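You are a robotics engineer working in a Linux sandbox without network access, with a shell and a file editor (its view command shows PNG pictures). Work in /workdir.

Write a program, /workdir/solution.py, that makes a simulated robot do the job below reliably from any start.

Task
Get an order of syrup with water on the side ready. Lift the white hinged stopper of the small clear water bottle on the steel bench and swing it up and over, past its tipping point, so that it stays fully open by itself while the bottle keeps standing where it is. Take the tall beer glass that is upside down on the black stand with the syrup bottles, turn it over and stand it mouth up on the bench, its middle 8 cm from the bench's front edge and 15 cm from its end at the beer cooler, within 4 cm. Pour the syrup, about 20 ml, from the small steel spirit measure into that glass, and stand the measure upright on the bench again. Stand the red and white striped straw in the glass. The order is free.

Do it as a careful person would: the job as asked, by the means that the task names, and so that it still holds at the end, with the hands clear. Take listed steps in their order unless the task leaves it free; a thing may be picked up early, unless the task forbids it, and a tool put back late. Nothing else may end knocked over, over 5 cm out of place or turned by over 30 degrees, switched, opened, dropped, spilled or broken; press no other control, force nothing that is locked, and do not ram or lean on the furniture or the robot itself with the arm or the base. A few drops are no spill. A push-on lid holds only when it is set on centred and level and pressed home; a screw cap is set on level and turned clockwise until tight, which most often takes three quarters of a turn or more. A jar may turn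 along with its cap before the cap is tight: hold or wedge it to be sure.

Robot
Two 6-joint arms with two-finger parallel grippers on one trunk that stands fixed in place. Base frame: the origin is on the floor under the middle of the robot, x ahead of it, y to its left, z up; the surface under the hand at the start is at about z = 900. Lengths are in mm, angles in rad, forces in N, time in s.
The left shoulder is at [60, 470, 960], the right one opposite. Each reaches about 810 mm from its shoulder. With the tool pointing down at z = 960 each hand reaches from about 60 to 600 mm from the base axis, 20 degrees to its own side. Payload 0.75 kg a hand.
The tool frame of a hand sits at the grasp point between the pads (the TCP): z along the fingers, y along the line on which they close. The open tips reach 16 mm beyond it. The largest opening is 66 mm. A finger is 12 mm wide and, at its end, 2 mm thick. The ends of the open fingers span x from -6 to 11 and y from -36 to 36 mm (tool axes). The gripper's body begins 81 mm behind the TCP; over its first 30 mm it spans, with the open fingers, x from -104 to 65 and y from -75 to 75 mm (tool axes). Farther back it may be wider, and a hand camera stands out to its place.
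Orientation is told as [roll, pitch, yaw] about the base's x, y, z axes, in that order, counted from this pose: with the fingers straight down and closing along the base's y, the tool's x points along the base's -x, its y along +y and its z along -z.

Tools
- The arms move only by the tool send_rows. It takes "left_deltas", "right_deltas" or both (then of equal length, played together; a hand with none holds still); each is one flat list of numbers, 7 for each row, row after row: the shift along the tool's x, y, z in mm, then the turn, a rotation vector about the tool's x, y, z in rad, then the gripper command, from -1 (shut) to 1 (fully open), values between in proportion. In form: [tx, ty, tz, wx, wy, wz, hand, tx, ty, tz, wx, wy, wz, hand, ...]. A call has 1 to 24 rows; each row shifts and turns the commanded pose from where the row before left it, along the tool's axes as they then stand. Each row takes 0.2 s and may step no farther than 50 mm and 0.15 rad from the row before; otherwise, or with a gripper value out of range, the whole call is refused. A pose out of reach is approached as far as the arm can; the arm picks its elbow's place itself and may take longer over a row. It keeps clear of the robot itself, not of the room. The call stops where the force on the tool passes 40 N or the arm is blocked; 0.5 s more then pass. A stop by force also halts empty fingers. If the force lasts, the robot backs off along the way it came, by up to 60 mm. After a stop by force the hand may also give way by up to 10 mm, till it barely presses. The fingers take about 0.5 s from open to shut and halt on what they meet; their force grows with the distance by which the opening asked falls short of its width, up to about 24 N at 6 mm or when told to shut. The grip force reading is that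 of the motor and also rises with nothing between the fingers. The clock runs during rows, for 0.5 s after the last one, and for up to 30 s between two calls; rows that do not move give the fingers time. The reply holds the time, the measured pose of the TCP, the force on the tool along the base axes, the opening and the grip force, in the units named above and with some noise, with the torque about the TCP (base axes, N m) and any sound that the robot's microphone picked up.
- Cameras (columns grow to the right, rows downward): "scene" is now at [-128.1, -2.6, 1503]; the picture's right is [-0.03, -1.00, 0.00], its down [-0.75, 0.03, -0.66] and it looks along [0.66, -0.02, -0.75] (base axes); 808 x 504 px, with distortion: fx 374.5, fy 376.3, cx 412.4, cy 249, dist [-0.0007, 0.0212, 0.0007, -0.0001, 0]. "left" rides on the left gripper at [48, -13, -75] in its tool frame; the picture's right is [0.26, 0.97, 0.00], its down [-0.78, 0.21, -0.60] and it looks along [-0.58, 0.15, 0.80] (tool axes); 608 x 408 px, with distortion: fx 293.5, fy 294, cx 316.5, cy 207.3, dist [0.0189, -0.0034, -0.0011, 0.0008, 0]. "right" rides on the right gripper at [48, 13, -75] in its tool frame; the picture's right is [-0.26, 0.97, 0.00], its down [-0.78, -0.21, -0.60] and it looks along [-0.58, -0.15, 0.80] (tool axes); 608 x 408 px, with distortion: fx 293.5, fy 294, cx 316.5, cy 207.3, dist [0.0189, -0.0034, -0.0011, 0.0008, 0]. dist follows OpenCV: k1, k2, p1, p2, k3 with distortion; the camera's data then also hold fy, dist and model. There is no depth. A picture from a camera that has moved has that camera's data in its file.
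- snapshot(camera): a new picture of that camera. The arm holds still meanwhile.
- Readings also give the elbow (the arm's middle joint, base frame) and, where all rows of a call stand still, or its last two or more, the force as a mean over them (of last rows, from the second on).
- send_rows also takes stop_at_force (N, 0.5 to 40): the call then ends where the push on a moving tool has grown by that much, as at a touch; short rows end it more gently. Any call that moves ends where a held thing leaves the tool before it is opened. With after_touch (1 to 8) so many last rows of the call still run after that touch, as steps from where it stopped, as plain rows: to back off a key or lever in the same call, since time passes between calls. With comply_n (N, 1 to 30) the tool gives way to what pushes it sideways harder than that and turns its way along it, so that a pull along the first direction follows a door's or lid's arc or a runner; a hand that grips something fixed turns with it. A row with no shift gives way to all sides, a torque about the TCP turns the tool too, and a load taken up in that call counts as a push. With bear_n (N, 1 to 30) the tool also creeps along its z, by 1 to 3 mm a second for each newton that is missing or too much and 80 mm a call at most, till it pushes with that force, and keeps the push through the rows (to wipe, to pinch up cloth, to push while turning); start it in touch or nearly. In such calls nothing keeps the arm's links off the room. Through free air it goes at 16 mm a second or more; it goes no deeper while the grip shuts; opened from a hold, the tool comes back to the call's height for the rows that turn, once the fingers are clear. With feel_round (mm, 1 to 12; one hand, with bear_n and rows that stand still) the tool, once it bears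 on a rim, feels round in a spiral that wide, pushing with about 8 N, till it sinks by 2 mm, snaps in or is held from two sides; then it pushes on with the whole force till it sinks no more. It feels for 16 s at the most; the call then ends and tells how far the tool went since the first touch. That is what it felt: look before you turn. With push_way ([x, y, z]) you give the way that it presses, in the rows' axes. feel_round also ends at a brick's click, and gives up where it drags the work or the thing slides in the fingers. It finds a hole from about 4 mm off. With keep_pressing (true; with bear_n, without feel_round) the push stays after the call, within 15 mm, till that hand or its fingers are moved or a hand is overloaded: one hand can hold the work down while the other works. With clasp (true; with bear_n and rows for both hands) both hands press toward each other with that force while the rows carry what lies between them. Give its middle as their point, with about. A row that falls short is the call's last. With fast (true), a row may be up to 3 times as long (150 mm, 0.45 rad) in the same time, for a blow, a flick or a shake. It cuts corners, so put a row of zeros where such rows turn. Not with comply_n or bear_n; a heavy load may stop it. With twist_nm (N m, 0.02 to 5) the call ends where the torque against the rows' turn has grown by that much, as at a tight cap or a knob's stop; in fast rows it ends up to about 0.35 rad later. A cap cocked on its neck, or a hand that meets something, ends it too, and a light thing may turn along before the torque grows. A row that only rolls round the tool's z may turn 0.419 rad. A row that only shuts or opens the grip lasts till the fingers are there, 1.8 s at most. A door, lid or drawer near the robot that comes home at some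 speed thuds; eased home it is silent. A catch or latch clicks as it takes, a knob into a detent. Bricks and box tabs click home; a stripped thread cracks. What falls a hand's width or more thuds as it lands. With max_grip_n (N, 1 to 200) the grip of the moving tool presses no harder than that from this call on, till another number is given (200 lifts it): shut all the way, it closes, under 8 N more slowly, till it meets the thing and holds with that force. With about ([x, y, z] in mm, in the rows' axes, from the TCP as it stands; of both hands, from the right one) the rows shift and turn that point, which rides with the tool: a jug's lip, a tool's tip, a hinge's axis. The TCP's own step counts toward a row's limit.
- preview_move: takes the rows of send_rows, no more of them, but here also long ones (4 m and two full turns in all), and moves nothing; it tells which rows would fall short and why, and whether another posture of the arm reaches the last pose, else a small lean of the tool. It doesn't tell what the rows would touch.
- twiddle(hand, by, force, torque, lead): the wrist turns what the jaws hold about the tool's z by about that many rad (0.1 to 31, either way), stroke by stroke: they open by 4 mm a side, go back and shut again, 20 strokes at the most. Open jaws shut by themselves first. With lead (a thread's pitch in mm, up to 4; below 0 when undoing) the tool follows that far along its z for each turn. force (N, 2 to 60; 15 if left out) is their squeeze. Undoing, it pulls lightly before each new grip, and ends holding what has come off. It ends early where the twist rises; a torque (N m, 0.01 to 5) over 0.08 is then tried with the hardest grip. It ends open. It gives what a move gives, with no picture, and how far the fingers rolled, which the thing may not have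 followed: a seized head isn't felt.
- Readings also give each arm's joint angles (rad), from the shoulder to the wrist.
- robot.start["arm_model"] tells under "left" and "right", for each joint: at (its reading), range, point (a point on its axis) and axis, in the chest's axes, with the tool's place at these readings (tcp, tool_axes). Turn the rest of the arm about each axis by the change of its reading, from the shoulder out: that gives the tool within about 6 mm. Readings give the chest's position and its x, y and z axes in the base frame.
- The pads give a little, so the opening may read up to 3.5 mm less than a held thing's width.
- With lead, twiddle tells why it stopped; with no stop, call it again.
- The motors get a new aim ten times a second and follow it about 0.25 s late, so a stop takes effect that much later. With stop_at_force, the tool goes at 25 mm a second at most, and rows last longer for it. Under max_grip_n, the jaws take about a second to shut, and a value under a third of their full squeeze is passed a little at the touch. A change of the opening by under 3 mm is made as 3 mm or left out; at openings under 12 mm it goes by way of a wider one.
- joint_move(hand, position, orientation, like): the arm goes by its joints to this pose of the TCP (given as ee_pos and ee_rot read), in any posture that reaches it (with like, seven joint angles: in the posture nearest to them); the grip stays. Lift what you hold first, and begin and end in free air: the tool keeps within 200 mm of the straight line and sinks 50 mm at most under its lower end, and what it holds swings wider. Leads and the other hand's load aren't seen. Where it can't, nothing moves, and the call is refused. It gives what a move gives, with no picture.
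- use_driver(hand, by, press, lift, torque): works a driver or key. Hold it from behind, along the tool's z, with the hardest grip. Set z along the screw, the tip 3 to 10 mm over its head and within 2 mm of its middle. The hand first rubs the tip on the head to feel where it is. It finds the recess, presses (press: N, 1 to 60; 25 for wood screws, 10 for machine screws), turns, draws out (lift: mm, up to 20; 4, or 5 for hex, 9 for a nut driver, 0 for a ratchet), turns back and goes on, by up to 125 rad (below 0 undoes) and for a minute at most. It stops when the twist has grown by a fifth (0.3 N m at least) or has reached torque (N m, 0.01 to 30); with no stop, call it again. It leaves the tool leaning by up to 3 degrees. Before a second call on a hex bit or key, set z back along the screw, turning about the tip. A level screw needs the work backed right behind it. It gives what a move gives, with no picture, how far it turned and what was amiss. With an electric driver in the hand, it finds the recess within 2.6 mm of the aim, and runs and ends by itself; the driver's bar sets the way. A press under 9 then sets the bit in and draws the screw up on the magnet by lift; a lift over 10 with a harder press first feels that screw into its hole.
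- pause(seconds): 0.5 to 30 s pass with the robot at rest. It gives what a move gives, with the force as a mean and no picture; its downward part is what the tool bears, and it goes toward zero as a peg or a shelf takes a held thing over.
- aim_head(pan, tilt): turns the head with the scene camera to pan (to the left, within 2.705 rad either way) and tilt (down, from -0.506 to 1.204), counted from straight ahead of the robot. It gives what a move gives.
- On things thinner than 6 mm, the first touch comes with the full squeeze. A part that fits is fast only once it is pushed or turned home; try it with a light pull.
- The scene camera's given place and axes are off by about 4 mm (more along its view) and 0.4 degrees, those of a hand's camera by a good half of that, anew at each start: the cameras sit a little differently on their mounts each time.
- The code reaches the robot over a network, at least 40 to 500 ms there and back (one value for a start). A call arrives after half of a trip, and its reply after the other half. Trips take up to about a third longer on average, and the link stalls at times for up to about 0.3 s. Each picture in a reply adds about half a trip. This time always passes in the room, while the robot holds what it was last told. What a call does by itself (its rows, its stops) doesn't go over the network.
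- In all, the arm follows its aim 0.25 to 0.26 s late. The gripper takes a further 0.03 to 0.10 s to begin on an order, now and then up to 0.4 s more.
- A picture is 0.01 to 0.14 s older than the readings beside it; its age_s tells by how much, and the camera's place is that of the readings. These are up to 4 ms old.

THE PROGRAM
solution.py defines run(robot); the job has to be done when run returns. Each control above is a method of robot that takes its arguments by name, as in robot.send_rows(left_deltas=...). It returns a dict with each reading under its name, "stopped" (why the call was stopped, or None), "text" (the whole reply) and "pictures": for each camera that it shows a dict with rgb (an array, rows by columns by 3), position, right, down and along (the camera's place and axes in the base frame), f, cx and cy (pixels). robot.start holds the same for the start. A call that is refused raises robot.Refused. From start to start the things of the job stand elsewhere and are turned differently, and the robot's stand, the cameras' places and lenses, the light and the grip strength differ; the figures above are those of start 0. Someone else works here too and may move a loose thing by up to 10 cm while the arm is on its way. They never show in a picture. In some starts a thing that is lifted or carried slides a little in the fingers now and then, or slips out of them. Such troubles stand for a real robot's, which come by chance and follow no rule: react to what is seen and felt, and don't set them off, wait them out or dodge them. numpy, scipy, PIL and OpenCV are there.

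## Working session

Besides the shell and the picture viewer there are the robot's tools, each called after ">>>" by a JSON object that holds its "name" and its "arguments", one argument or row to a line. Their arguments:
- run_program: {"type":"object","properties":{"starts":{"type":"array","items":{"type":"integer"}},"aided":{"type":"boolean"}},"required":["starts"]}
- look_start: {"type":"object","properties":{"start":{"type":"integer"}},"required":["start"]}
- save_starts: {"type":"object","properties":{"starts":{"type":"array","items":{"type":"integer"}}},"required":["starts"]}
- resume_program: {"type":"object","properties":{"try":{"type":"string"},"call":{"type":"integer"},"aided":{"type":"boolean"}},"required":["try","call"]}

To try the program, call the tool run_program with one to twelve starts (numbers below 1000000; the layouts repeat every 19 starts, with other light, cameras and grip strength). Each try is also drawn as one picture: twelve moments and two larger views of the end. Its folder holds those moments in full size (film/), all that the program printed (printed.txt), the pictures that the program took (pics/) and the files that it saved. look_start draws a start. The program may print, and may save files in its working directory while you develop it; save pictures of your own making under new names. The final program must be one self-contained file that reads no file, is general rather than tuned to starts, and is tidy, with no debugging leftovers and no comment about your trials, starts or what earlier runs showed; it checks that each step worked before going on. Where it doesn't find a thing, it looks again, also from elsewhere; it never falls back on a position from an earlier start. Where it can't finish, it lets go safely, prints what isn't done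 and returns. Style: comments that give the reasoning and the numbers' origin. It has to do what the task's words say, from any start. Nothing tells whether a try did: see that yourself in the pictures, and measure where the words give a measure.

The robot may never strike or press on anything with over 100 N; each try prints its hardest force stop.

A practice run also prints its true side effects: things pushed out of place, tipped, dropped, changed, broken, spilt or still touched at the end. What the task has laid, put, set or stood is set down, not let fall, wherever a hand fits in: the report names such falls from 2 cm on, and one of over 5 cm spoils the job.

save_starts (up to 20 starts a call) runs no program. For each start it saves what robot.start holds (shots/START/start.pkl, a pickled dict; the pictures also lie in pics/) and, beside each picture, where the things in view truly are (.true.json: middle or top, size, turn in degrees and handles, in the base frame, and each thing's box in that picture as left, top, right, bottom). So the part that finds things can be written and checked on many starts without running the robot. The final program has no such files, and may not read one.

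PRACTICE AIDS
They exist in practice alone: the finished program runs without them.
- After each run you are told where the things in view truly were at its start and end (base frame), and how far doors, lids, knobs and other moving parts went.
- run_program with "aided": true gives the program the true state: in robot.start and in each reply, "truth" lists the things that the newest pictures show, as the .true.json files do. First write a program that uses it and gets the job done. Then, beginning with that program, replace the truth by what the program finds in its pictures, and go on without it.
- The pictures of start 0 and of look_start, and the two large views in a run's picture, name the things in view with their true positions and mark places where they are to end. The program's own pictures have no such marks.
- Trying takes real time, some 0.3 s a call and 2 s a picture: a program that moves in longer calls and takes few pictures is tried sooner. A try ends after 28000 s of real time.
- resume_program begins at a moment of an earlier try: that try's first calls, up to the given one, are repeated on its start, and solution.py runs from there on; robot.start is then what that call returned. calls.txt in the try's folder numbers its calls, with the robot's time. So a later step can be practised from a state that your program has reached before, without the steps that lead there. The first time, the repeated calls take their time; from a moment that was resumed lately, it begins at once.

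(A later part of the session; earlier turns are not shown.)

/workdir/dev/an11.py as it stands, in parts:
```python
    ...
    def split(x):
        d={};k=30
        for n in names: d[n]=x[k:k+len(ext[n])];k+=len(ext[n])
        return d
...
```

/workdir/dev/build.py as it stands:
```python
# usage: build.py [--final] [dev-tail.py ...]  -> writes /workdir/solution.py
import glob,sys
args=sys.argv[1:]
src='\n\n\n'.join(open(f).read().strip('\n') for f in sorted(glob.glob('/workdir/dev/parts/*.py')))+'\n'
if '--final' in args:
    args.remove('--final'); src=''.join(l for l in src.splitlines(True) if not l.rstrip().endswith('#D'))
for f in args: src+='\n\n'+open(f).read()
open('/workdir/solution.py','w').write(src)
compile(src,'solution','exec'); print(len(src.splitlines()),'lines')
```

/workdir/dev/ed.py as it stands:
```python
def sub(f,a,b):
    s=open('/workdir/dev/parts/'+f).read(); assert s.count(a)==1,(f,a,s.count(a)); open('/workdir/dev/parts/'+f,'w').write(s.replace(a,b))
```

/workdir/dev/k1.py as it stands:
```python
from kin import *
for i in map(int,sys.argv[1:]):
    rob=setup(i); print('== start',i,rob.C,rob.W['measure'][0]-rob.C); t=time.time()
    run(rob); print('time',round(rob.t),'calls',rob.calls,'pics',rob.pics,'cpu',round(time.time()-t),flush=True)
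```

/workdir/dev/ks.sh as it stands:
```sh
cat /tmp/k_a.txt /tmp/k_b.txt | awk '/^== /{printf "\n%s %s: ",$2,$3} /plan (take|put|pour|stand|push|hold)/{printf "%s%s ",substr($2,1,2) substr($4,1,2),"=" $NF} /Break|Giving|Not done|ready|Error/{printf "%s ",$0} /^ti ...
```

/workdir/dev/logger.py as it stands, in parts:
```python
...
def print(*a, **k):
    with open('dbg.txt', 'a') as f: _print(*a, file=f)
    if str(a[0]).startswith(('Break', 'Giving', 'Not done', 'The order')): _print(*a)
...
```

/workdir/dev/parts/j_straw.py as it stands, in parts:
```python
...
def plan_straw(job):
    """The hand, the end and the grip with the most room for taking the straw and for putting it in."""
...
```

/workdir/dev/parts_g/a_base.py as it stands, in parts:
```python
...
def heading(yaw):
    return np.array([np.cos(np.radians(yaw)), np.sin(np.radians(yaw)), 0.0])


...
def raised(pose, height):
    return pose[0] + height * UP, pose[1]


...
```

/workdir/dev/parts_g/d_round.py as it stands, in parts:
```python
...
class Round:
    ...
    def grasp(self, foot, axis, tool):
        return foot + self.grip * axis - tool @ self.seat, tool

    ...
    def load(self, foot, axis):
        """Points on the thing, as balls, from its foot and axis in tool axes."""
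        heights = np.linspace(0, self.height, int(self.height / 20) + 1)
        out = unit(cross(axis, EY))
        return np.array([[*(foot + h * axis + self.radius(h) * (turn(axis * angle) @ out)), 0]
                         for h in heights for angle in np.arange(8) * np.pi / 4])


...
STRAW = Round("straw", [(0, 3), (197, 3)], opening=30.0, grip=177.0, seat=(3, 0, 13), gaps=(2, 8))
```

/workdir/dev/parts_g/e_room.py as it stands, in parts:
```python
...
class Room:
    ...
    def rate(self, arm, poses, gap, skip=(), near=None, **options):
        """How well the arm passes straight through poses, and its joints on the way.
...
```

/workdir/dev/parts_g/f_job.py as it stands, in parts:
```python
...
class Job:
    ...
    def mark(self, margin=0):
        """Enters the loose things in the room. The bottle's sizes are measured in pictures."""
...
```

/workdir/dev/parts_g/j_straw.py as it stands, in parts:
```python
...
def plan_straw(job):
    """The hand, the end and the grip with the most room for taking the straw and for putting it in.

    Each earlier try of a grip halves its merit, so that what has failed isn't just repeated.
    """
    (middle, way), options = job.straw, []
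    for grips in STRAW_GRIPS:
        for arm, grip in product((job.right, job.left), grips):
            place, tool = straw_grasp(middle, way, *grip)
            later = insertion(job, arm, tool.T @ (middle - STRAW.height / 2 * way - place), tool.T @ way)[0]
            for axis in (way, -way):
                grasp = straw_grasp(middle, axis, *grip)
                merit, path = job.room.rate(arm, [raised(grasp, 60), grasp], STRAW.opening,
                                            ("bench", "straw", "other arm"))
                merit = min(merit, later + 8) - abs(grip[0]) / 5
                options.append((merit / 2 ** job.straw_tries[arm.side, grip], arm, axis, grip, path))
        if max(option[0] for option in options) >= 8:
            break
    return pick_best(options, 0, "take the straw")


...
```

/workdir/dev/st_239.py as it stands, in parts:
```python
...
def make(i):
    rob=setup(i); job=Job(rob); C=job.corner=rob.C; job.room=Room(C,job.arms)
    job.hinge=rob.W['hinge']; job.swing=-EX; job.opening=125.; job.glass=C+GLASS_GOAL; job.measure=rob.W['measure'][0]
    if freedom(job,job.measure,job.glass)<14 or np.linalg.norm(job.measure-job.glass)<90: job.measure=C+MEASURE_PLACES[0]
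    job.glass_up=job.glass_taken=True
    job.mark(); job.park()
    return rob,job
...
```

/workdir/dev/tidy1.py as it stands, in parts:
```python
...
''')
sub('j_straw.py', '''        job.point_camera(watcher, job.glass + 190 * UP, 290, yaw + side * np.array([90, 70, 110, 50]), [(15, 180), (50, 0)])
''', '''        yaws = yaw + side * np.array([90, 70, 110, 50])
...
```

```bash
cd /workdir/dev; cp parts/j_straw.py j_straw_draw_rejected.py; cp parts_g/j_straw.py parts/j_straw.py; python3 - <<'E'
from ed import sub
sub('j_straw.py','''    Each earlier try of a grip halves its merit, so that what has failed isn't just repeated.
''','''    Leaning takes up to a third off a grip's merit, but never rules it out. Each earlier try of a
    grip halves its merit, so that what has failed isn't just repeated.
''')
sub('j_straw.py','''                merit, path = job.room.rate(arm, [raised(grasp, 60), grasp], STRAW.opening,
                                            ("bench", "straw", "other arm"))
                merit = min(merit, later + 8) - abs(grip[0]) / 5
''','''                merit, path = job.room.rate(arm, [raised(grasp, 60), grasp], STRAW.opening, ("bench", "straw"))
                merit = min(merit, later + 8) * (1 - abs(grip[0]) / 150)
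''')
E
diff -r parts parts_g
cat > st_mc13.py <<'E'
from st_mc2 import *
import io,contextlib
H=pickle.load(open('/tmp/h_a.pkl','rb'))+pickle.load(open('/tmp/h_b.pkl','rb'))
H.append((11,np.array([539.,-64,903]),heading(-38),(0,)))
for i,mid,way,best in H[int(sys.argv[1])::2]:
    buf=io.StringIO()
    with contextlib.redirect_stdout(buf):
        rob,job=make(i); job.straw=mid,way; job.mark()
        try: p=plan_straw(job); r=p[0].side,p[2]
        except Trouble: r='NONE'
    print(i,np.round(mid-job.corner)[:2],'was %.0f'%best[0],buf.getvalue().splitlines()[-1].split()[-1],r,flush=True)
E
(OMP_NUM_THREADS=1 python3 st_mc13.py 0 > /tmp/mc_a.txt &  OMP_NUM_THREADS=1 python3 st_mc13.py 1 > /tmp/mc_b.txt; wait); cat /tmp/mc_a.txt /tmp/mc_b.txt > /tmp/mc.txt; echo "cases $(wc -l < /tmp/mc.txt); none before $(grep -c -E 'was -' /tmp/mc.txt); none now $(grep -c NONE /tmp/mc.txt)"; grep "179. -354" /tmp/mc.txt
```

```text
diff -r parts/j_straw.py parts_g/j_straw.py
47,48c47
<     Leaning takes up to a third off a grip's merit, but never rules it out. Each earlier try of a
<     grip halves its merit, so that what has failed isn't just repeated.
---
>     Each earlier try of a grip halves its merit, so that what has failed isn't just repeated.
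57,58c56,58
<                 merit, path = job.room.rate(arm, [raised(grasp, 60), grasp], STRAW.opening, ("bench", "straw"))
<                 merit = min(merit, later + 8) * (1 - abs(grip[0]) / 150)
---
>                 merit, path = job.room.rate(arm, [raised(grasp, 60), grasp], STRAW.opening,
>                                             ("bench", "straw", "other arm"))
>                 merit = min(merit, later + 8) - abs(grip[0]) / 5
cases 62; none before 55; none now 33
11 [ 179. -354.] was 0 4.9 ('left', (45, 0))
```

```bash
cd /workdir/dev; (OMP_NUM_THREADS=1 python3 k1.py 0 1 2 3 4 5 6 7 8 9 > /tmp/k_a.txt 2>&1 & OMP_NUM_THREADS=1 python3 k1.py 10 11 12 13 14 15 16 17 18 > /tmp/k_b.txt 2>&1; wait); sh ks.sh; grep -h "straw plan" /tmp/k_a.txt /tmp/k_b.txt | cut -c1-80; python3 build.py --final && python3 lint.py && cp ../solution.py final_h.py
```

```text
start 0: pust=30.0 hobo=28.4 tame=11.5 stme=12.0 tagl=7.4 stgl=26.2 tame=30.0 po13=13.4 stme=22.4 tast=18.8 pust=24.8 The order is ready. 431
start 1: pust=30.0 hobo=30.0 tagl=7.4 stgl=26.3 tame=30.0 po13=13.1 stme=22.2 tast=27.0 pust=24.9 The order is ready. 396
start 2: pust=30.0 hobo=30.0 tagl=7.4 stgl=26.3 tame=30.0 po13=13.1 stme=22.1 tast=27.0 pust=24.8 The order is ready. 398
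start 3: pust=28.0 hobo=30.0 tagl=7.4 stgl=29.5 tame=20.6 po13=13.4 stme=21.7 tast=27.0 pust=24.0 The order is ready. 392
start 4: pust=30.0 hobo=30.0 tagl=7.4 stgl=26.3 tame=14.7 po13=13.1 stme=21.6 tast=27.0 pust=24.9 The order is ready. 391
start 5: pust=30.0 hobo=30.0 tame=30.0 stme=28.3 tagl=7.4 stgl=26.3 tame=30.0 po13=13.4 stme=22.5 tast=27.0 pust=24.8 The order is ready. 430
start 6: pust=30.0 hobo=30.0 tagl=7.4 stgl=26.3 tame=18.7 po13=13.1 stme=21.7 tast=27.0 pust=24.9 The order is ready. 392
start 7: pust=30.0 hobo=30.0 tagl=7.4 stgl=26.3 tame=26.7 po12=12.9 stme=18.9 tast=27.0 pust=24.9 The order is ready. 400
start 8: pust=30.0 hobo=30.0 tame=30.0 stme=29.7 tagl=7.4 stgl=29.5 tame=30.0 po13=13.4 stme=22.4 tast=27.0 pust=24.9 The order is ready. 416
start 9: pust=30.0 hobo=30.0 tame=30.0 stme=29.7 tagl=7.4 stgl=29.5 tame=30.0 po13=13.4 stme=22.4 tast=27.0 pust=24.9 The order is ready. 417
start 10: pust=30.0 hobo=30.0 tagl=7.4 stgl=26.3 tame=30.0 po13=13.4 stme=22.4 tast=27.0 pust=24.8 The order is ready. 398
start 11: pust=26.0 hobo=30.0 tagl=7.4 stgl=29.5 tame=25.2 po13=13.4 stme=22.5 tast=21.8 pust=14.0 The order is ready. 384
start 12: pust=30.0 hobo=30.0 tagl=7.4 stgl=29.5 tame=28.1 po13=13.1 stme=21.9 tast=27.0 pust=24.9 The order is ready. 388
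start 13: pust=26.0 hobo=30.0 tagl=7.4 stgl=29.5 tame=30.0 po13=13.1 stme=22.2 tast=27.0 pust=24.4 The order is ready. 377
start 14: pust=30.0 hobo=28.4 tagl=7.4 stgl=26.3 tame=30.0 po13=13.4 stme=22.5 tast=27.0 pust=24.9 The order is ready. 389
start 15: pust=30.0 hobo=30.0 tame=29.8 stme=29.7 tagl=7.4 stgl=26.3 tame=30.0 po13=13.4 stme=22.4 tast=27.0 pust=24.9 The order is ready. 433
start 16: pust=30.0 hobo=30.0 tame=29.5 stme=29.2 tagl=7.4 stgl=26.3 tame=30.0 po13=13.4 stme=22.4 tast=27.0 pust=24.9 The order is ready. 427
start 17: pust=30.0 hobo=30.0 tame=30.0 stme=29.3 tagl=7.4 stgl=26.3 tame=30.0 po13=13.4 stme=22.4 tast=27.0 pust=24.9 The order is ready. 431
start 18: pust=26.0 hobo=30.0 tame=30.0 stme=28.9 tagl=7.4 stgl=29.5 tame=30.0 po13=13.4 stme=22.3 tast=27.0 pust=24.5 The order is ready. 418
   straw plan right [-0.86  0.52 -0.  ] (15, 0)
   straw plan right [-0.98  0.19  0.  ] (15, 0)
   straw plan right [-0.21  0.98  0.  ] (15, 0)
   straw plan right [-0.99  0.12 -0.  ] (15, 0)
   straw plan right [-0.98 -0.21 -0.  ] (15, 0)
   straw plan right [ 0.98 -0.19  0.  ] (15, 0)
   straw plan right [-0.99 -0.14 -0.  ] (15, 0)
   straw plan right [-0.97 -0.22  0.  ] (15, 0)
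   straw plan right [-0.68 -0.73  0.  ] (15, 0)
   straw plan right [-0.78 -0.63  0.  ] (15, 0)
   straw plan right [-0.1   0.99  0.  ] (15, 0)
   straw plan right [-0.78  0.63 -0.  ] (0, 0)
   straw plan right [-0.88  0.47  0.  ] (15, 0)
   straw plan right [-0.54 -0.84  0.  ] (15, 0)
   straw plan right [-0.96 -0.28  0.  ] (15, 0)
   straw plan right [-0.24 -0.97 -0.  ] (15, 0)
   straw plan right [ 0. -1.  0.] (15, 0)
   straw plan right [-0.99  0.12 -0.  ] (15, 0)
   straw plan right [-0.99  0.1   0.  ] (15, 0)
1907 lines
unused top run
1900 print(f"Breaking off {steps[0].__name__}: {trouble}.")
1905 print(f"Giving up: {trouble}.")
1907 print("Not done: " + "; ".join(missing) + "." if missing else "The order is ready.")
```

>>> {"name": "run_program", "arguments": {
  "starts": [239,247,248,249,250,251,252,253,254,255,256,257]
}}

```text
start 239: the program ran to its end; ended at 445 s after 182 calls; force stops 0; side effects: none; picture: runs/050_start239/film.png
truly, at the start (base frame, mm): swing stopper middle [548.0, -20.0, 1143.0], turned to 0.0 degrees (shut 0.0, open 125.0); tall beer glass middle [638.0, 451.0, 979.0], turned 75.0 degrees; steel work bench top [720.0, -460.0, 900.0], turned -90.0 degrees; spirit measure middle [557.0, 175.0, 944.0], turned -104.0 degrees; paper straw middle [499.0, -156.0, 903.0], turned -39.0 degrees; black steel stand middle [834.0, 620.0, 450.0], turned -90.0 degrees; faceted tumbler middle [496.0, 601.0, 1021.0], turned -80.0 degrees; water flow lever middle [535.0, 563.0, 1274.0], turned to 80.0 degrees (shut 0.0, open 90.0); chilled water tap handle middle [503.0, 598.0, 1339.0], turned to 0.0 degrees (shut 0.0, open 48.0); beer flow lever middle [535.0, 648.0, 1274.0], turned to 80.0 degrees (shut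 0.0, open 90.0); paper towel middle [519.0, 638.0, 971.0], its own corners [[446.0, 775.0, 973.0], [446.0, 519.0, 947.0], [592.0, 512.0, 950.0], [592.0, 775.0, 974.0]], 96% lying open; drip tray grid middle [519.0, 651.0, 970.0], turned -90.0 degrees; beer tap handle middle [503.0, 683.0, 1345.0], turned to 0.0 degrees (shut 0.0, open 48.0); syrup bottle cap middle [716.0, 431.0, 1206.0], turned -48.0 degrees; bar spoon middle [635.0, -360.0, 904.0], turned -90.0 degrees; peach syrup bottle middle [716.0, 431.0, 1058.0], turned -48.0 degrees
truly, at the end (base frame, mm): swing stopper middle [525.0, -15.0, 1088.0], turned to 125.0 degrees (shut 0.0, open 125.0); tall beer glass middle [440.0, 136.0, 979.0], turned 0.0 degrees; spirit measure middle [559.0, 174.0, 944.0], turned -101.0 degrees; paper straw middle [432.0, 131.0, 1010.0], turned 30.0 degrees; black steel stand middle [834.0, 620.0, 450.0], turned -90.0 degrees; small water bottle middle [552.0, -17.0, 1023.0], turned -94.0 degrees; syrup bottle cap middle [716.0, 431.0, 1206.0], turned -48.0 degrees; card reader cancel key middle [655.0, 206.0, 925.0], slid to -0.0 (shut 0.0, open 2.0); card reader zero key middle [657.0, 190.0, 925.0], slid to -0.0 (shut 0.0, open 2.0); card reader seven key middle [671.0, 208.0, 928.0], slid to -0.0 (shut 0.0, open 2.0); card reader enter key middle [659.0, 173.0, 925.0], slid to -0.0 (shut 0.0, open 2.0); card reader eight key middle [673.0, 192.0, 928.0], slid to -0.0 (shut 0.0, open 2.0); chilled water tap handle middle [503.0, 598.0, 1339.0], turned to 0.0 degrees (shut 0.0, open 48.0); card reader four key middle [687.0, 211.0, 931.0], slid to -0.0 (shut 0.0, open 2.0); peach syrup bottle middle [716.0, 431.0, 1058.0], turned -48.0 degrees; card reader nine key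 middle [676.0, 176.0, 928.0], slid to -0.0 (shut 0.0, open 2.0)
truly, parts that move: swing stopper turns from 0 (shut) to 125 (open) degrees: 0 at the start, 0 to 125 on the way, 125 at the end; water flow lever turns from 0 (shut) to 90 (open) degrees: 80 at the start, 80 to 80 on the way, 80 at the end; chilled water tap handle turns from 0 (shut) to 48 (open) degrees: 0 at the start, 0 to 0 on the way, 0 at the end; beer flow lever turns from 0 (shut) to 90 (open) degrees: 80 at the start, 80 to 80 on the way, 80 at the end; beer tap handle turns from 0 (shut) to 48 (open) degrees: 0 at the start, 0 to 0 on the way, 0 at the end; card reader seven key slides from 0 (shut) to 2 (open) mm: -0 at the start, -0 to -0 on the way, -0 at the end; card reader eight key slides from 0 (shut) to 2 (open) mm: -0 at the start, -0 to -0 on the way, -0 at the end; card reader nine key slides from 0 (shut) to 2 (open) mm: -0 at the start, -0 to -0 on the way, -0 at the end
The order is ready.

start 247: the program ran to its end; ended at 463 s after 205 calls; force stops 0; side effects: none; picture: runs/050_start247/film.png
truly, at the start (base frame, mm): swing stopper middle [448.0, -70.0, 1143.0], turned to 0.0 degrees (shut 0.0, open 125.0); tall beer glass middle [538.0, 401.0, 979.0], turned 75.0 degrees; steel work bench top [620.0, -510.0, 900.0], turned -90.0 degrees; spirit measure middle [501.0, 23.0, 944.0], turned -48.0 degrees; paper straw middle [313.0, -32.0, 903.0], turned -31.0 degrees; black steel stand middle [733.0, 570.0, 450.0], turned -90.0 degrees; water flow lever middle [435.0, 513.0, 1274.0], turned to 80.0 degrees (shut 0.0, open 90.0); faceted tumbler middle [396.0, 551.0, 1021.0], turned -80.0 degrees; paper towel middle [419.0, 588.0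, 971.0], its own corners [[346.0, 725.0, 973.0], [346.0, 469.0, 947.0], [492.0, 462.0, 950.0], [492.0, 725.0, 974.0]], 96% lying open; drip tray grid middle [419.0, 601.0, 970.0], turned -90.0 degrees; syrup bottle cap middle [616.0, 381.0, 1206.0], turned -48.0 degrees; bar spoon middle [535.0, -410.0, 904.0], turned -90.0 degrees; peach syrup bottle middle [616.0, 381.0, 1058.0], turned -48.0 degrees; braided beer hose middle [402.0, 462.0, 768.0]; tongs middle [625.0, -486.0, 915.0], turned -90.0 degrees; bucket bail middle [356.0, 595.0, 771.0], turned to -0.0 degrees (shut 0.0, open 170.0)
truly, at the end (base frame, mm): swing stopper middle [421.0, -69.0, 1088.0], turned to 125.0 degrees (shut 0.0, open 125.0); tall beer glass middle [340.0, 86.0, 979.0], turned -25.0 degrees; spirit measure middle [445.0, 153.0, 944.0], turned -49.0 degrees; paper straw middle [332.0, 94.0, 1010.0], turned -42.0 degrees; black steel stand middle [733.0, 570.0, 450.0], turned -90.0 degrees; small water bottle middle [448.0, -70.0, 1023.0], turned -92.0 degrees; syrup bottle cap middle [616.0, 381.0, 1206.0], turned -48.0 degrees; card reader cancel key middle [555.0, 156.0, 925.0], slid to -0.0 (shut 0.0, open 2.0); card reader zero key middle [557.0, 140.0, 925.0], slid to -0.0 (shut 0.0, open 2.0); card reader seven key middle [571.0, 158.0, 928.0], slid to -0.0 (shut 0.0, open 2.0); card reader enter key middle [559.0, 123.0, 925.0], slid to -0.0 (shut 0.0, open 2.0); card reader eight key middle [573.0, 142.0, 928.0], slid to -0.0 (shut 0.0, open 2.0); chilled water tap handle middle [403.0, 548.0, 1339.0], turned to 0.0 degrees (shut 0.0, open 48.0); card reader four key middle [587.0, 161.0, 931.0], slid to -0.0 (shut 0.0, open 2.0); peach syrup bottle middle [616.0, 381.0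, 1058.0], turned -48.0 degrees; card reader nine key middle [576.0, 126.0, 928.0], slid to -0.0 (shut 0.0, open 2.0)
truly, parts that move: swing stopper turns from 0 (shut) to 125 (open) degrees: 0 at the start, 0 to 125 on the way, 125 at the end; water flow lever turns from 0 (shut) to 90 (open) degrees: 80 at the start, 80 to 80 on the way, 80 at the end; bucket bail turns from 0 (shut) to 170 (open) degrees: -0 at the start, -0 to -0 on the way, -0 at the end; chilled water tap handle turns from 0 (shut) to 48 (open) degrees: 0 at the start, 0 to 0 on the way, 0 at the end; card reader cancel key slides from 0 (shut) to 2 (open) mm: -0 at the start, -0 to -0 on the way, -0 at the end; card reader zero key slides from 0 (shut) to 2 (open) mm: -0 at the start, -0 to -0 on the way, -0 at the end; top drawer slides from 0 (shut) to 475 (open) mm: 0 at the start, 0 to 0 on the way, 0 at the end; card reader enter key slides from 0 (shut) to 2 (open) mm: -0 at the start, -0 to -0 on the way, -0 at the end
The order is ready.

start 248: the program ran to its end; ended at 448 s after 206 calls; force stops 0; side effects: none; picture: runs/050_start248/film.png
truly, at the start (base frame, mm): swing stopper middle [448.0, -20.0, 1143.0], turned to 0.0 degrees (shut 0.0, open 125.0); tall beer glass middle [538.0, 451.0, 979.0], turned 75.0 degrees; steel work bench top [620.0, -460.0, 900.0], turned -90.0 degrees; spirit measure middle [461.0, 195.0, 944.0], turned 128.0 degrees; paper straw middle [378.0, -102.0, 903.0], turned 169.0 degrees; black steel stand middle [733.0, 620.0, 450.0], turned -90.0 degrees; faceted tumbler middle [396.0, 601.0, 1021.0], turned -80.0 degrees; paper towel middle [419.0, 638.0, 971.0], its own corners [[346.0, 775.0, 973.0],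 [346.0, 519.0, 947.0], [492.0, 512.0, 950.0], [492.0, 775.0, 974.0]], 96% lying open; drip tray grid middle [419.0, 651.0, 970.0], turned -90.0 degrees; syrup bottle cap middle [616.0, 431.0, 1206.0], turned -48.0 degrees; peach syrup bottle middle [616.0, 431.0, 1058.0], turned -48.0 degrees; bar spoon middle [535.0, -360.0, 904.0], turned -90.0 degrees; syrup bottle cap middle [701.0, 432.0, 1206.0], turned -28.0 degrees; braided beer hose middle [402.0, 512.0, 768.0]; tongs middle [625.0, -436.0, 915.0], turned -90.0 degrees; strawberry syrup bottle middle [701.0, 432.0, 1058.0], turned -28.0 degrees
truly, at the end (base frame, mm): swing stopper middle [423.0, -20.0, 1088.0], turned to 125.0 degrees (shut 0.0, open 125.0); tall beer glass middle [340.0, 138.0, 979.0], turned -5.0 degrees; spirit measure middle [461.0, 194.0, 944.0], turned 128.0 degrees; paper straw middle [331.0, 131.0, 1010.0], turned -150.0 degrees; black steel stand middle [733.0, 620.0, 450.0], turned -90.0 degrees; small water bottle middle [450.0, -21.0, 1023.0], turned -92.0 degrees; syrup bottle cap middle [616.0, 431.0, 1206.0], turned -48.0 degrees; card reader cancel key middle [555.0, 206.0, 925.0], slid to -0.0 (shut 0.0, open 2.0); card reader zero key middle [557.0, 190.0, 925.0], slid to -0.0 (shut 0.0, open 2.0); card reader seven key middle [571.0, 208.0, 928.0], slid to -0.0 (shut 0.0, open 2.0); card reader enter key middle [559.0, 173.0, 925.0], slid to -0.0 (shut 0.0, open 2.0); card reader eight key middle [573.0, 192.0, 928.0], slid to -0.0 (shut 0.0, open 2.0); chilled water tap handle middle [403.0, 598.0, 1339.0], turned to 0.0 degrees (shut 0.0, open 48.0); peach syrup bottle middle [616.0, 431.0, 1058.0], turned -48.0 degrees; card reader four key middle [587.0, 211.0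, 931.0], slid to -0.0 (shut 0.0, open 2.0); card reader nine key middle [576.0, 176.0, 928.0], slid to -0.0 (shut 0.0, open 2.0)
truly, parts that move: swing stopper turns from 0 (shut) to 125 (open) degrees: 0 at the start, 0 to 125 on the way, 125 at the end; water flow lever turns from 0 (shut) to 90 (open) degrees: 80 at the start, 80 to 80 on the way, 80 at the end; chilled water tap handle turns from 0 (shut) to 48 (open) degrees: 0 at the start, 0 to 0 on the way, 0 at the end; card reader zero key slides from 0 (shut) to 2 (open) mm: -0 at the start, -0 to -0 on the way, -0 at the end; card reader enter key slides from 0 (shut) to 2 (open) mm: -0 at the start, -0 to -0 on the way, -0 at the end; card reader seven key slides from 0 (shut) to 2 (open) mm: -0 at the start, -0 to -0 on the way, -0 at the end; card reader eight key slides from 0 (shut) to 2 (open) mm: -0 at the start, -0 to -0 on the way, -0 at the end; top drawer slides from 0 (shut) to 475 (open) mm: 0 at the start, 0 to 0 on the way, 0 at the end
Breaking off stand_straw: the straw isn't where it was.
The order is ready.

start 249: the program ran to its end; ended at 475 s after 184 calls; force stops 0; side effects: none; picture: runs/050_start249/film.png
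truly, at the start (base frame, mm): swing stopper middle [448.0, 30.0, 1143.0], turned to 0.0 degrees (shut 0.0, open 125.0); tall beer glass middle [538.0, 501.0, 979.0], turned 75.0 degrees; steel work bench top [620.0, -410.0, 900.0], turned -90.0 degrees; spirit measure middle [441.0, 231.0, 944.0], turned 62.0 degrees; paper straw middle [279.0, -98.0, 903.0], turned 102.0 degrees; black steel stand middle [733.0, 670.0, 450.0], turned -90.0 degrees; faceted tumbler middle [396.0, 651.0, 1021.0], turned -80.0 degrees; chilled water tap handle middle [403.0, 648.0, 1339.0], turned to 0.0 degrees (shut 0.0, open 48.0); paper towel middle [419.0, 688.0, 971.0], its own corners [[346.0, 825.0, 973.0], [346.0, 569.0, 947.0], [492.0, 562.0, 950.0], [492.0, 825.0, 974.0]], 96% lying open; syrup bottle cap middle [616.0, 481.0, 1206.0], turned -48.0 degrees; drip tray grid middle [419.0, 701.0, 970.0], turned -90.0 degrees; beer tap handle middle [403.0, 733.0, 1345.0], turned to 0.0 degrees (shut 0.0, open 48.0); peach syrup bottle middle [616.0, 481.0, 1058.0], turned -48.0 degrees; bar spoon middle [535.0, -310.0, 904.0], turned -90.0 degrees; syrup bottle cap middle [701.0, 482.0, 1206.0], turned -28.0 degrees; card reader cancel key middle [555.0, 256.0, 925.0], slid to -0.0 (shut 0.0, open 2.0)
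truly, at the end (base frame, mm): swing stopper middle [423.0, 29.0, 1088.0], turned to 125.0 degrees (shut 0.0, open 125.0); tall beer glass middle [340.0, 186.0, 979.0], turned -5.0 degrees; spirit measure middle [443.0, 231.0, 944.0], turned 62.0 degrees; paper straw middle [334.0, 178.0, 1010.0], turned -136.0 degrees; black steel stand middle [733.0, 670.0, 450.0], turned -90.0 degrees; small water bottle middle [450.0, 29.0, 1023.0], turned -91.0 degrees; syrup bottle cap middle [616.0, 481.0, 1206.0], turned -48.0 degrees; card reader cancel key middle [555.0, 256.0, 925.0], slid to -0.0 (shut 0.0, open 2.0); card reader zero key middle [557.0, 240.0, 925.0], slid to -0.0 (shut 0.0, open 2.0); card reader seven key middle [571.0, 258.0, 928.0], slid to -0.0 (shut 0.0, open 2.0); card reader enter key middle [559.0, 223.0, 925.0], slid to -0.0 (shut 0.0, open 2.0); chilled water tap handle middle [403.0, 648.0, 1339.0], turned to 0.0 degrees (shut 0.0, open 48.0); card reader eight key middle [573.0, 242.0, 928.0], slid to -0.0 (shut 0.0, open 2.0); card reader four key middle [587.0, 261.0, 931.0], slid to -0.0 (shut 0.0, open 2.0); peach syrup bottle middle [616.0, 481.0, 1058.0], turned -48.0 degrees; card reader nine key middle [576.0, 226.0, 928.0], slid to -0.0 (shut 0.0, open 2.0)
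truly, parts that move: swing stopper turns from 0 (shut) to 125 (open) degrees: 0 at the start, 0 to 125 on the way, 125 at the end; chilled water tap handle turns from 0 (shut) to 48 (open) degrees: 0 at the start, 0 to 0 on the way, 0 at the end; beer tap handle turns from 0 (shut) to 48 (open) degrees: 0 at the start, 0 to 0 on the way, 0 at the end; card reader cancel key slides from 0 (shut) to 2 (open) mm: -0 at the start, -0 to -0 on the way, -0 at the end; card reader zero key slides from 0 (shut) to 2 (open) mm: -0 at the start, -0 to -0 on the way, -0 at the end; card reader enter key slides from 0 (shut) to 2 (open) mm: -0 at the start, -0 to -0 on the way, -0 at the end; card reader seven key slides from 0 (shut) to 2 (open) mm: -0 at the start, -0 to -0 on the way, -0 at the end; card reader eight key slides from 0 (shut) to 2 (open) mm: -0 at the start, -0 to -0 on the way, -0 at the end
The order is ready.

start 250: the program ran to its end; ended at 415 s after 186 calls; force stops 0; side effects: none; picture: runs/050_start250/film.png
truly, at the start (base frame, mm): swing stopper middle [498.0, 30.0, 1143.0], turned to 0.0 degrees (shut 0.0, open 125.0); tall beer glass middle [588.0, 501.0, 979.0], turned 75.0 degrees; steel work bench top [670.0, -410.0, 900.0], turned -90.0 degrees; spirit measure middle [535.0, 261.0, 944.0], turned -91.0 degrees; paper straw middle [431.0, -44.0, 903.0], turned -7.0 degrees; black steel stand middle [784.0, 670.0, 450.0], turned -90.0 degrees; water flow lever middle [485.0, 613.0, 1274.0], turned to 80.0 degrees (shut 0.0, open 90.0); faceted tumbler middle [446.0, 651.0, 1021.0], turned -80.0 degrees; paper towel middle [469.0, 688.0, 971.0], its own corners [[396.0, 825.0, 973.0], [396.0, 569.0,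 947.0], [542.0, 562.0, 950.0], [542.0, 825.0, 974.0]], 96% lying open; drip tray grid middle [469.0, 701.0, 970.0], turned -90.0 degrees; syrup bottle cap middle [666.0, 481.0, 1206.0], turned -48.0 degrees; peach syrup bottle middle [666.0, 481.0, 1058.0], turned -48.0 degrees; bar spoon middle [585.0, -310.0, 904.0], turned -90.0 degrees; braided beer hose middle [452.0, 562.0, 768.0]; card reader cancel key middle [605.0, 256.0, 925.0], slid to -0.0 (shut 0.0, open 2.0); card reader seven key middle [621.0, 258.0, 928.0], slid to -0.0 (shut 0.0, open 2.0)
truly, at the end (base frame, mm): swing stopper middle [473.0, 29.0, 1088.0], turned to 125.0 degrees (shut 0.0, open 125.0); tall beer glass middle [389.0, 188.0, 979.0], turned 1.0 degrees; spirit measure middle [534.0, 260.0, 944.0], turned -81.0 degrees; paper straw middle [385.0, 178.0, 1010.0], turned 50.0 degrees; black steel stand middle [784.0, 670.0, 450.0], turned -90.0 degrees; small water bottle middle [500.0, 28.0, 1023.0], turned -93.0 degrees; syrup bottle cap middle [666.0, 481.0, 1206.0], turned -48.0 degrees; card reader cancel key middle [605.0, 256.0, 925.0], slid to -0.0 (shut 0.0, open 2.0); card reader zero key middle [607.0, 240.0, 925.0], slid to -0.0 (shut 0.0, open 2.0); card reader seven key middle [621.0, 258.0, 928.0], slid to -0.0 (shut 0.0, open 2.0); card reader enter key middle [609.0, 223.0, 925.0], slid to -0.0 (shut 0.0, open 2.0); card reader eight key middle [623.0, 242.0, 928.0], slid to -0.0 (shut 0.0, open 2.0); card reader four key middle [637.0, 261.0, 931.0], slid to -0.0 (shut 0.0, open 2.0); chilled water tap handle middle [453.0, 648.0, 1339.0], turned to 0.0 degrees (shut 0.0, open 48.0); card reader nine key middle [626.0, 226.0, 928.0], slid to -0.0 (shut 0.0, open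 2.0); peach syrup bottle middle [666.0, 481.0, 1058.0], turned -48.0 degrees
truly, parts that move: swing stopper turns from 0 (shut) to 125 (open) degrees: 0 at the start, 0 to 125 on the way, 125 at the end; water flow lever turns from 0 (shut) to 90 (open) degrees: 80 at the start, 80 to 80 on the way, 80 at the end; card reader cancel key slides from 0 (shut) to 2 (open) mm: -0 at the start, -0 to -0 on the way, -0 at the end; card reader seven key slides from 0 (shut) to 2 (open) mm: -0 at the start, -0 to -0 on the way, -0 at the end; chilled water tap handle turns from 0 (shut) to 48 (open) degrees: 0 at the start, 0 to 0 on the way, 0 at the end; beer tap handle turns from 0 (shut) to 48 (open) degrees: 0 at the start, 0 to 0 on the way, 0 at the end; card reader zero key slides from 0 (shut) to 2 (open) mm: -0 at the start, -0 to -0 on the way, -0 at the end; card reader enter key slides from 0 (shut) to 2 (open) mm: -0 at the start, -0 to -0 on the way, -0 at the end
The order is ready.

start 251: the program ran to its end; ended at 410 s after 183 calls; force stops 0; side effects: none; picture: runs/050_start251/film.png
truly, at the start (base frame, mm): swing stopper middle [448.0, -20.0, 1143.0], turned to 0.0 degrees (shut 0.0, open 125.0); tall beer glass middle [538.0, 451.0, 979.0], turned 75.0 degrees; steel work bench top [620.0, -460.0, 900.0], turned -90.0 degrees; spirit measure middle [435.0, 143.0, 944.0], turned -109.0 degrees; paper straw middle [323.0, -140.0, 903.0], turned 12.0 degrees; black steel stand middle [733.0, 620.0, 450.0], turned -90.0 degrees; faceted tumbler middle [396.0, 601.0, 1021.0], turned -80.0 degrees; chilled water tap handle middle [403.0, 598.0, 1339.0], turned to 0.0 degrees (shut 0.0, open 48.0); paper towel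 middle [419.0, 638.0, 971.0], its own corners [[346.0, 775.0, 973.0], [346.0, 519.0, 947.0], [492.0, 512.0, 950.0], [492.0, 775.0, 974.0]], 96% lying open; drip tray grid middle [419.0, 651.0, 970.0], turned -90.0 degrees; beer tap handle middle [403.0, 683.0, 1345.0], turned to 0.0 degrees (shut 0.0, open 48.0); syrup bottle cap middle [616.0, 431.0, 1206.0], turned -48.0 degrees; peach syrup bottle middle [616.0, 431.0, 1058.0], turned -48.0 degrees; bar spoon middle [535.0, -360.0, 904.0], turned -90.0 degrees; syrup bottle cap middle [701.0, 432.0, 1206.0], turned -28.0 degrees; braided beer hose middle [402.0, 512.0, 768.0]
truly, at the end (base frame, mm): swing stopper middle [423.0, -21.0, 1088.0], turned to 125.0 degrees (shut 0.0, open 125.0); tall beer glass middle [339.0, 135.0, 979.0], turned 0.0 degrees; spirit measure middle [436.0, 143.0, 944.0], turned -111.0 degrees; paper straw middle [330.0, 131.0, 1010.0], turned 27.0 degrees; black steel stand middle [733.0, 620.0, 450.0], turned -90.0 degrees; small water bottle middle [450.0, -21.0, 1023.0], turned -90.0 degrees; syrup bottle cap middle [616.0, 431.0, 1206.0], turned -48.0 degrees; card reader cancel key middle [555.0, 206.0, 925.0], slid to -0.0 (shut 0.0, open 2.0); card reader zero key middle [557.0, 190.0, 925.0], slid to -0.0 (shut 0.0, open 2.0); card reader seven key middle [571.0, 208.0, 928.0], slid to -0.0 (shut 0.0, open 2.0); card reader enter key middle [559.0, 173.0, 925.0], slid to -0.0 (shut 0.0, open 2.0); chilled water tap handle middle [403.0, 598.0, 1339.0], turned to 0.0 degrees (shut 0.0, open 48.0); card reader eight key middle [573.0, 192.0, 928.0], slid to -0.0 (shut 0.0, open 2.0); card reader four key middle [587.0, 211.0, 931.0], slid to -0.0 (shut 0.0, open 2.0); peach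 syrup bottle middle [616.0, 431.0, 1058.0], turned -48.0 degrees; card reader nine key middle [576.0, 176.0, 928.0], slid to -0.0 (shut 0.0, open 2.0)
truly, parts that move: swing stopper turns from 0 (shut) to 125 (open) degrees: 0 at the start, 0 to 125 on the way, 125 at the end; chilled water tap handle turns from 0 (shut) to 48 (open) degrees: 0 at the start, 0 to 0 on the way, 0 at the end; beer tap handle turns from 0 (shut) to 48 (open) degrees: 0 at the start, 0 to 0 on the way, 0 at the end; card reader cancel key slides from 0 (shut) to 2 (open) mm: -0 at the start, -0 to -0 on the way, -0 at the end; card reader zero key slides from 0 (shut) to 2 (open) mm: -0 at the start, -0 to -0 on the way, -0 at the end; card reader enter key slides from 0 (shut) to 2 (open) mm: -0 at the start, -0 to -0 on the way, -0 at the end; card reader seven key slides from 0 (shut) to 2 (open) mm: -0 at the start, -0 to -0 on the way, -0 at the end; card reader eight key slides from 0 (shut) to 2 (open) mm: -0 at the start, -0 to -0 on the way, -0 at the end
The order is ready.

start 252: the program ran to its end; ended at 517 s after 202 calls; force stops 0; side effects: none; picture: runs/050_start252/film.png
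truly, at the start (base frame, mm): swing stopper middle [448.0, -20.0, 1143.0], turned to 0.0 degrees (shut 0.0, open 125.0); tall beer glass middle [538.0, 451.0, 979.0], turned 75.0 degrees; steel work bench top [620.0, -460.0, 900.0], turned -90.0 degrees; spirit measure middle [338.0, 64.0, 944.0], turned 94.0 degrees; paper straw middle [322.0, -163.0, 903.0], turned -11.0 degrees; black steel stand middle [733.0, 620.0, 450.0], turned -90.0 degrees; water flow lever middle [435.0, 563.0, 1274.0], turned to 80.0 degrees (shut 0.0, open 90.0); faceted tumbler middle [396.0, 601.0, 1021.0], turned -80.0 degrees; chilled water tap handle middle [403.0, 598.0, 1339.0], turned to 0.0 degrees (shut 0.0, open 48.0); paper towel middle [419.0, 638.0, 971.0], its own corners [[346.0, 775.0, 973.0], [346.0, 519.0, 947.0], [492.0, 512.0, 950.0], [492.0, 775.0, 974.0]], 96% lying open; drip tray grid middle [419.0, 651.0, 970.0], turned -90.0 degrees; beer tap handle middle [403.0, 683.0, 1345.0], turned to 0.0 degrees (shut 0.0, open 48.0); syrup bottle cap middle [616.0, 431.0, 1206.0], turned -48.0 degrees; peach syrup bottle middle [616.0, 431.0, 1058.0], turned -48.0 degrees; bar spoon middle [535.0, -360.0, 904.0], turned -90.0 degrees; syrup bottle cap middle [701.0, 432.0, 1206.0], turned -28.0 degrees
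truly, at the end (base frame, mm): swing stopper middle [421.0, -20.0, 1088.0], turned to 125.0 degrees (shut 0.0, open 125.0); tall beer glass middle [341.0, 138.0, 979.0], turned -5.0 degrees; spirit measure middle [449.0, 203.0, 944.0], turned 134.0 degrees; paper straw middle [334.0, 128.0, 1010.0], turned 60.0 degrees; black steel stand middle [733.0, 620.0, 450.0], turned -90.0 degrees; small water bottle middle [448.0, -22.0, 1023.0], turned -93.0 degrees; syrup bottle cap middle [616.0, 431.0, 1206.0], turned -48.0 degrees; card reader cancel key middle [555.0, 206.0, 925.0], slid to -0.0 (shut 0.0, open 2.0); card reader zero key middle [557.0, 190.0, 925.0], slid to -0.0 (shut 0.0, open 2.0); card reader seven key middle [571.0, 208.0, 928.0], slid to -0.0 (shut 0.0, open 2.0); card reader enter key middle [559.0, 173.0, 925.0], slid to -0.0 (shut 0.0, open 2.0); chilled water tap handle middle [403.0, 598.0, 1339.0], turned to 0.0 degrees (shut 0.0, open 48.0); card reader eight key middle [573.0, 192.0, 928.0], slid to -0.0 (shut 0.0, open 2.0); peach syrup bottle middle [616.0, 431.0, 1058.0], turned -48.0 degrees; card reader four key middle [587.0, 211.0, 931.0], slid to -0.0 (shut 0.0, open 2.0); faceted tumbler middle [396.0, 601.0, 1021.0], turned -80.0 degrees
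truly, parts that move: swing stopper turns from 0 (shut) to 125 (open) degrees: 0 at the start, 0 to 125 on the way, 125 at the end; water flow lever turns from 0 (shut) to 90 (open) degrees: 80 at the start, 80 to 80 on the way, 80 at the end; chilled water tap handle turns from 0 (shut) to 48 (open) degrees: 0 at the start, 0 to 0 on the way, 0 at the end; beer tap handle turns from 0 (shut) to 48 (open) degrees: 0 at the start, 0 to 0 on the way, 0 at the end; card reader cancel key slides from 0 (shut) to 2 (open) mm: -0 at the start, -0 to -0 on the way, -0 at the end; card reader zero key slides from 0 (shut) to 2 (open) mm: -0 at the start, -0 to -0 on the way, -0 at the end; top drawer slides from 0 (shut) to 475 (open) mm: 0 at the start, 0 to 0 on the way, 0 at the end; card reader enter key slides from 0 (shut) to 2 (open) mm: -0 at the start, -0 to -0 on the way, -0 at the end
The order is ready.

start 253: the program ran to its end; ended at 429 s after 195 calls; force stops 0; side effects: none; picture: runs/050_start253/film.png
truly, at the start (base frame, mm): swing stopper middle [448.0, -20.0, 1143.0], turned to 0.0 degrees (shut 0.0, open 125.0); tall beer glass middle [538.0, 451.0, 979.0], turned 75.0 degrees; steel work bench top [620.0, -460.0, 900.0], turned -90.0 degrees; spirit measure middle [486.0, 144.0, 944.0], turned 93.0 degrees; paper straw middle [325.0, 38.0, 903.0], turned 8.0 degrees; black steel stand middle [733.0, 620.0, 450.0], turned -90.0 degrees; water flow lever middle [435.0, 563.0, 1274.0], turned to 80.0 degrees (shut 0.0, open 90.0); faceted tumbler middle [396.0, 601.0, 1021.0], turned -80.0 degrees; paper towel middle [419.0, 638.0, 971.0], its own corners [[346.0, 775.0, 973.0], [346.0, 519.0, 947.0], [492.0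, 512.0, 950.0], [492.0, 775.0, 974.0]], 96% lying open; drip tray grid middle [419.0, 651.0, 970.0], turned -90.0 degrees; syrup bottle cap middle [616.0, 431.0, 1206.0], turned -48.0 degrees; peach syrup bottle middle [616.0, 431.0, 1058.0], turned -48.0 degrees; bar spoon middle [535.0, -360.0, 904.0], turned -90.0 degrees; syrup bottle cap middle [701.0, 432.0, 1206.0], turned -28.0 degrees; braided beer hose middle [402.0, 512.0, 768.0]; tongs middle [625.0, -436.0, 915.0], turned -90.0 degrees
truly, at the end (base frame, mm): swing stopper middle [424.0, -20.0, 1088.0], turned to 125.0 degrees (shut 0.0, open 125.0); tall beer glass middle [341.0, 138.0, 979.0], turned 4.0 degrees; spirit measure middle [445.0, 204.0, 944.0], turned 92.0 degrees; paper straw middle [335.0, 131.0, 1010.0], turned 39.0 degrees; black steel stand middle [733.0, 620.0, 450.0], turned -90.0 degrees; small water bottle middle [451.0, -21.0, 1023.0], turned -91.0 degrees; syrup bottle cap middle [616.0, 431.0, 1206.0], turned -48.0 degrees; card reader cancel key middle [555.0, 206.0, 925.0], slid to -0.0 (shut 0.0, open 2.0); card reader zero key middle [557.0, 190.0, 925.0], slid to -0.0 (shut 0.0, open 2.0); card reader seven key middle [571.0, 208.0, 928.0], slid to -0.0 (shut 0.0, open 2.0); card reader enter key middle [559.0, 173.0, 925.0], slid to -0.0 (shut 0.0, open 2.0); card reader eight key middle [573.0, 192.0, 928.0], slid to -0.0 (shut 0.0, open 2.0); chilled water tap handle middle [403.0, 598.0, 1339.0], turned to 0.0 degrees (shut 0.0, open 48.0); peach syrup bottle middle [616.0, 431.0, 1058.0], turned -48.0 degrees; card reader four key middle [587.0, 211.0, 931.0], slid to -0.0 (shut 0.0, open 2.0); faceted tumbler middle [396.0, 601.0, 1021.0], turned -80.0 degrees
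truly, parts that move: swing stopper turns from 0 (shut) to 125 (open) degrees: 0 at the start, 0 to 125 on the way, 125 at the end; water flow lever turns from 0 (shut) to 90 (open) degrees: 80 at the start, 80 to 80 on the way, 80 at the end; chilled water tap handle turns from 0 (shut) to 48 (open) degrees: 0 at the start, 0 to 0 on the way, 0 at the end; beer tap handle turns from 0 (shut) to 48 (open) degrees: 0 at the start, 0 to 0 on the way, 0 at the end; card reader cancel key slides from 0 (shut) to 2 (open) mm: -0 at the start, -0 to -0 on the way, -0 at the end; card reader zero key slides from 0 (shut) to 2 (open) mm: -0 at the start, -0 to -0 on the way, -0 at the end; card reader seven key slides from 0 (shut) to 2 (open) mm: -0 at the start, -0 to -0 on the way, -0 at the end; top drawer slides from 0 (shut) to 475 (open) mm: 0 at the start, 0 to 0 on the way, 0 at the end
The order is ready.

start 254: the program ran to its end; ended at 480 s after 197 calls; force stops 0; side effects: none; picture: runs/050_start254/film.png
truly, at the start (base frame, mm): swing stopper middle [448.0, 30.0, 1143.0], turned to 0.0 degrees (shut 0.0, open 125.0); tall beer glass middle [538.0, 501.0, 979.0], turned 75.0 degrees; steel work bench top [620.0, -410.0, 900.0], turned -90.0 degrees; spirit measure middle [363.0, 100.0, 944.0], turned -124.0 degrees; paper straw middle [419.0, -93.0, 903.0], turned -167.0 degrees; black steel stand middle [733.0, 670.0, 450.0], turned -90.0 degrees; faceted tumbler middle [396.0, 651.0, 1021.0], turned -80.0 degrees; paper towel middle [419.0, 688.0, 971.0], its own corners [[346.0, 825.0, 973.0], [346.0, 569.0, 947.0], [492.0, 562.0, 950.0], [492.0, 825.0, 974.0]], 96% lying open; syrup bottle cap middle [616.0, 481.0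, 1206.0], turned -48.0 degrees; drip tray grid middle [419.0, 701.0, 970.0], turned -90.0 degrees; peach syrup bottle middle [616.0, 481.0, 1058.0], turned -48.0 degrees; bar spoon middle [535.0, -310.0, 904.0], turned -90.0 degrees; syrup bottle cap middle [701.0, 482.0, 1206.0], turned -28.0 degrees; card reader cancel key middle [555.0, 256.0, 925.0], slid to -0.0 (shut 0.0, open 2.0); card reader seven key middle [571.0, 258.0, 928.0], slid to -0.0 (shut 0.0, open 2.0); braided beer hose middle [402.0, 562.0, 768.0]
truly, at the end (base frame, mm): swing stopper middle [423.0, 30.0, 1088.0], turned to 125.0 degrees (shut 0.0, open 125.0); tall beer glass middle [341.0, 186.0, 979.0], turned 4.0 degrees; spirit measure middle [362.0, 97.0, 944.0], turned -123.0 degrees; paper straw middle [334.0, 180.0, 1009.0], turned 41.0 degrees; black steel stand middle [733.0, 670.0, 450.0], turned -90.0 degrees; small water bottle middle [450.0, 29.0, 1023.0], turned -92.0 degrees; syrup bottle cap middle [616.0, 481.0, 1206.0], turned -48.0 degrees; card reader cancel key middle [555.0, 256.0, 925.0], slid to -0.0 (shut 0.0, open 2.0); card reader zero key middle [557.0, 240.0, 925.0], slid to -0.0 (shut 0.0, open 2.0); card reader seven key middle [571.0, 258.0, 928.0], slid to -0.0 (shut 0.0, open 2.0); chilled water tap handle middle [403.0, 648.0, 1339.0], turned to 0.0 degrees (shut 0.0, open 48.0); card reader enter key middle [559.0, 223.0, 925.0], slid to -0.0 (shut 0.0, open 2.0); card reader eight key middle [573.0, 242.0, 928.0], slid to -0.0 (shut 0.0, open 2.0); peach syrup bottle middle [616.0, 481.0, 1058.0], turned -48.0 degrees; card reader four key middle [587.0, 261.0, 931.0], slid to -0.0 (shut 0.0, open 2.0); faceted tumbler middle [396.0, 651.0, 1021.0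], turned -80.0 degrees
truly, parts that move: swing stopper turns from 0 (shut) to 125 (open) degrees: 0 at the start, 0 to 125 on the way, 125 at the end; card reader cancel key slides from 0 (shut) to 2 (open) mm: -0 at the start, -0 to -0 on the way, -0 at the end; card reader seven key slides from 0 (shut) to 2 (open) mm: -0 at the start, -0 to -0 on the way, -0 at the end; card reader zero key slides from 0 (shut) to 2 (open) mm: -0 at the start, -0 to -0 on the way, -0 at the end; card reader enter key slides from 0 (shut) to 2 (open) mm: -0 at the start, -0 to -0 on the way, -0 at the end; kitchen scale tare button slides from 0 (shut) to 2 (open) mm: -0 at the start, -0 to -0 on the way, -0 at the end; card reader eight key slides from 0 (shut) to 2 (open) mm: -0 at the start, -0 to -0 on the way, -0 at the end; card reader four key slides from 0 (shut) to 2 (open) mm: -0 at the start, -0 to -0 on the way, -0 at the end
Breaking off stand_straw: the straw isn't where it was.
The order is ready.

start 255: the program ran to its end; ended at 448 s after 208 calls; force stops 0; side effects: none; picture: runs/050_start255/film.png
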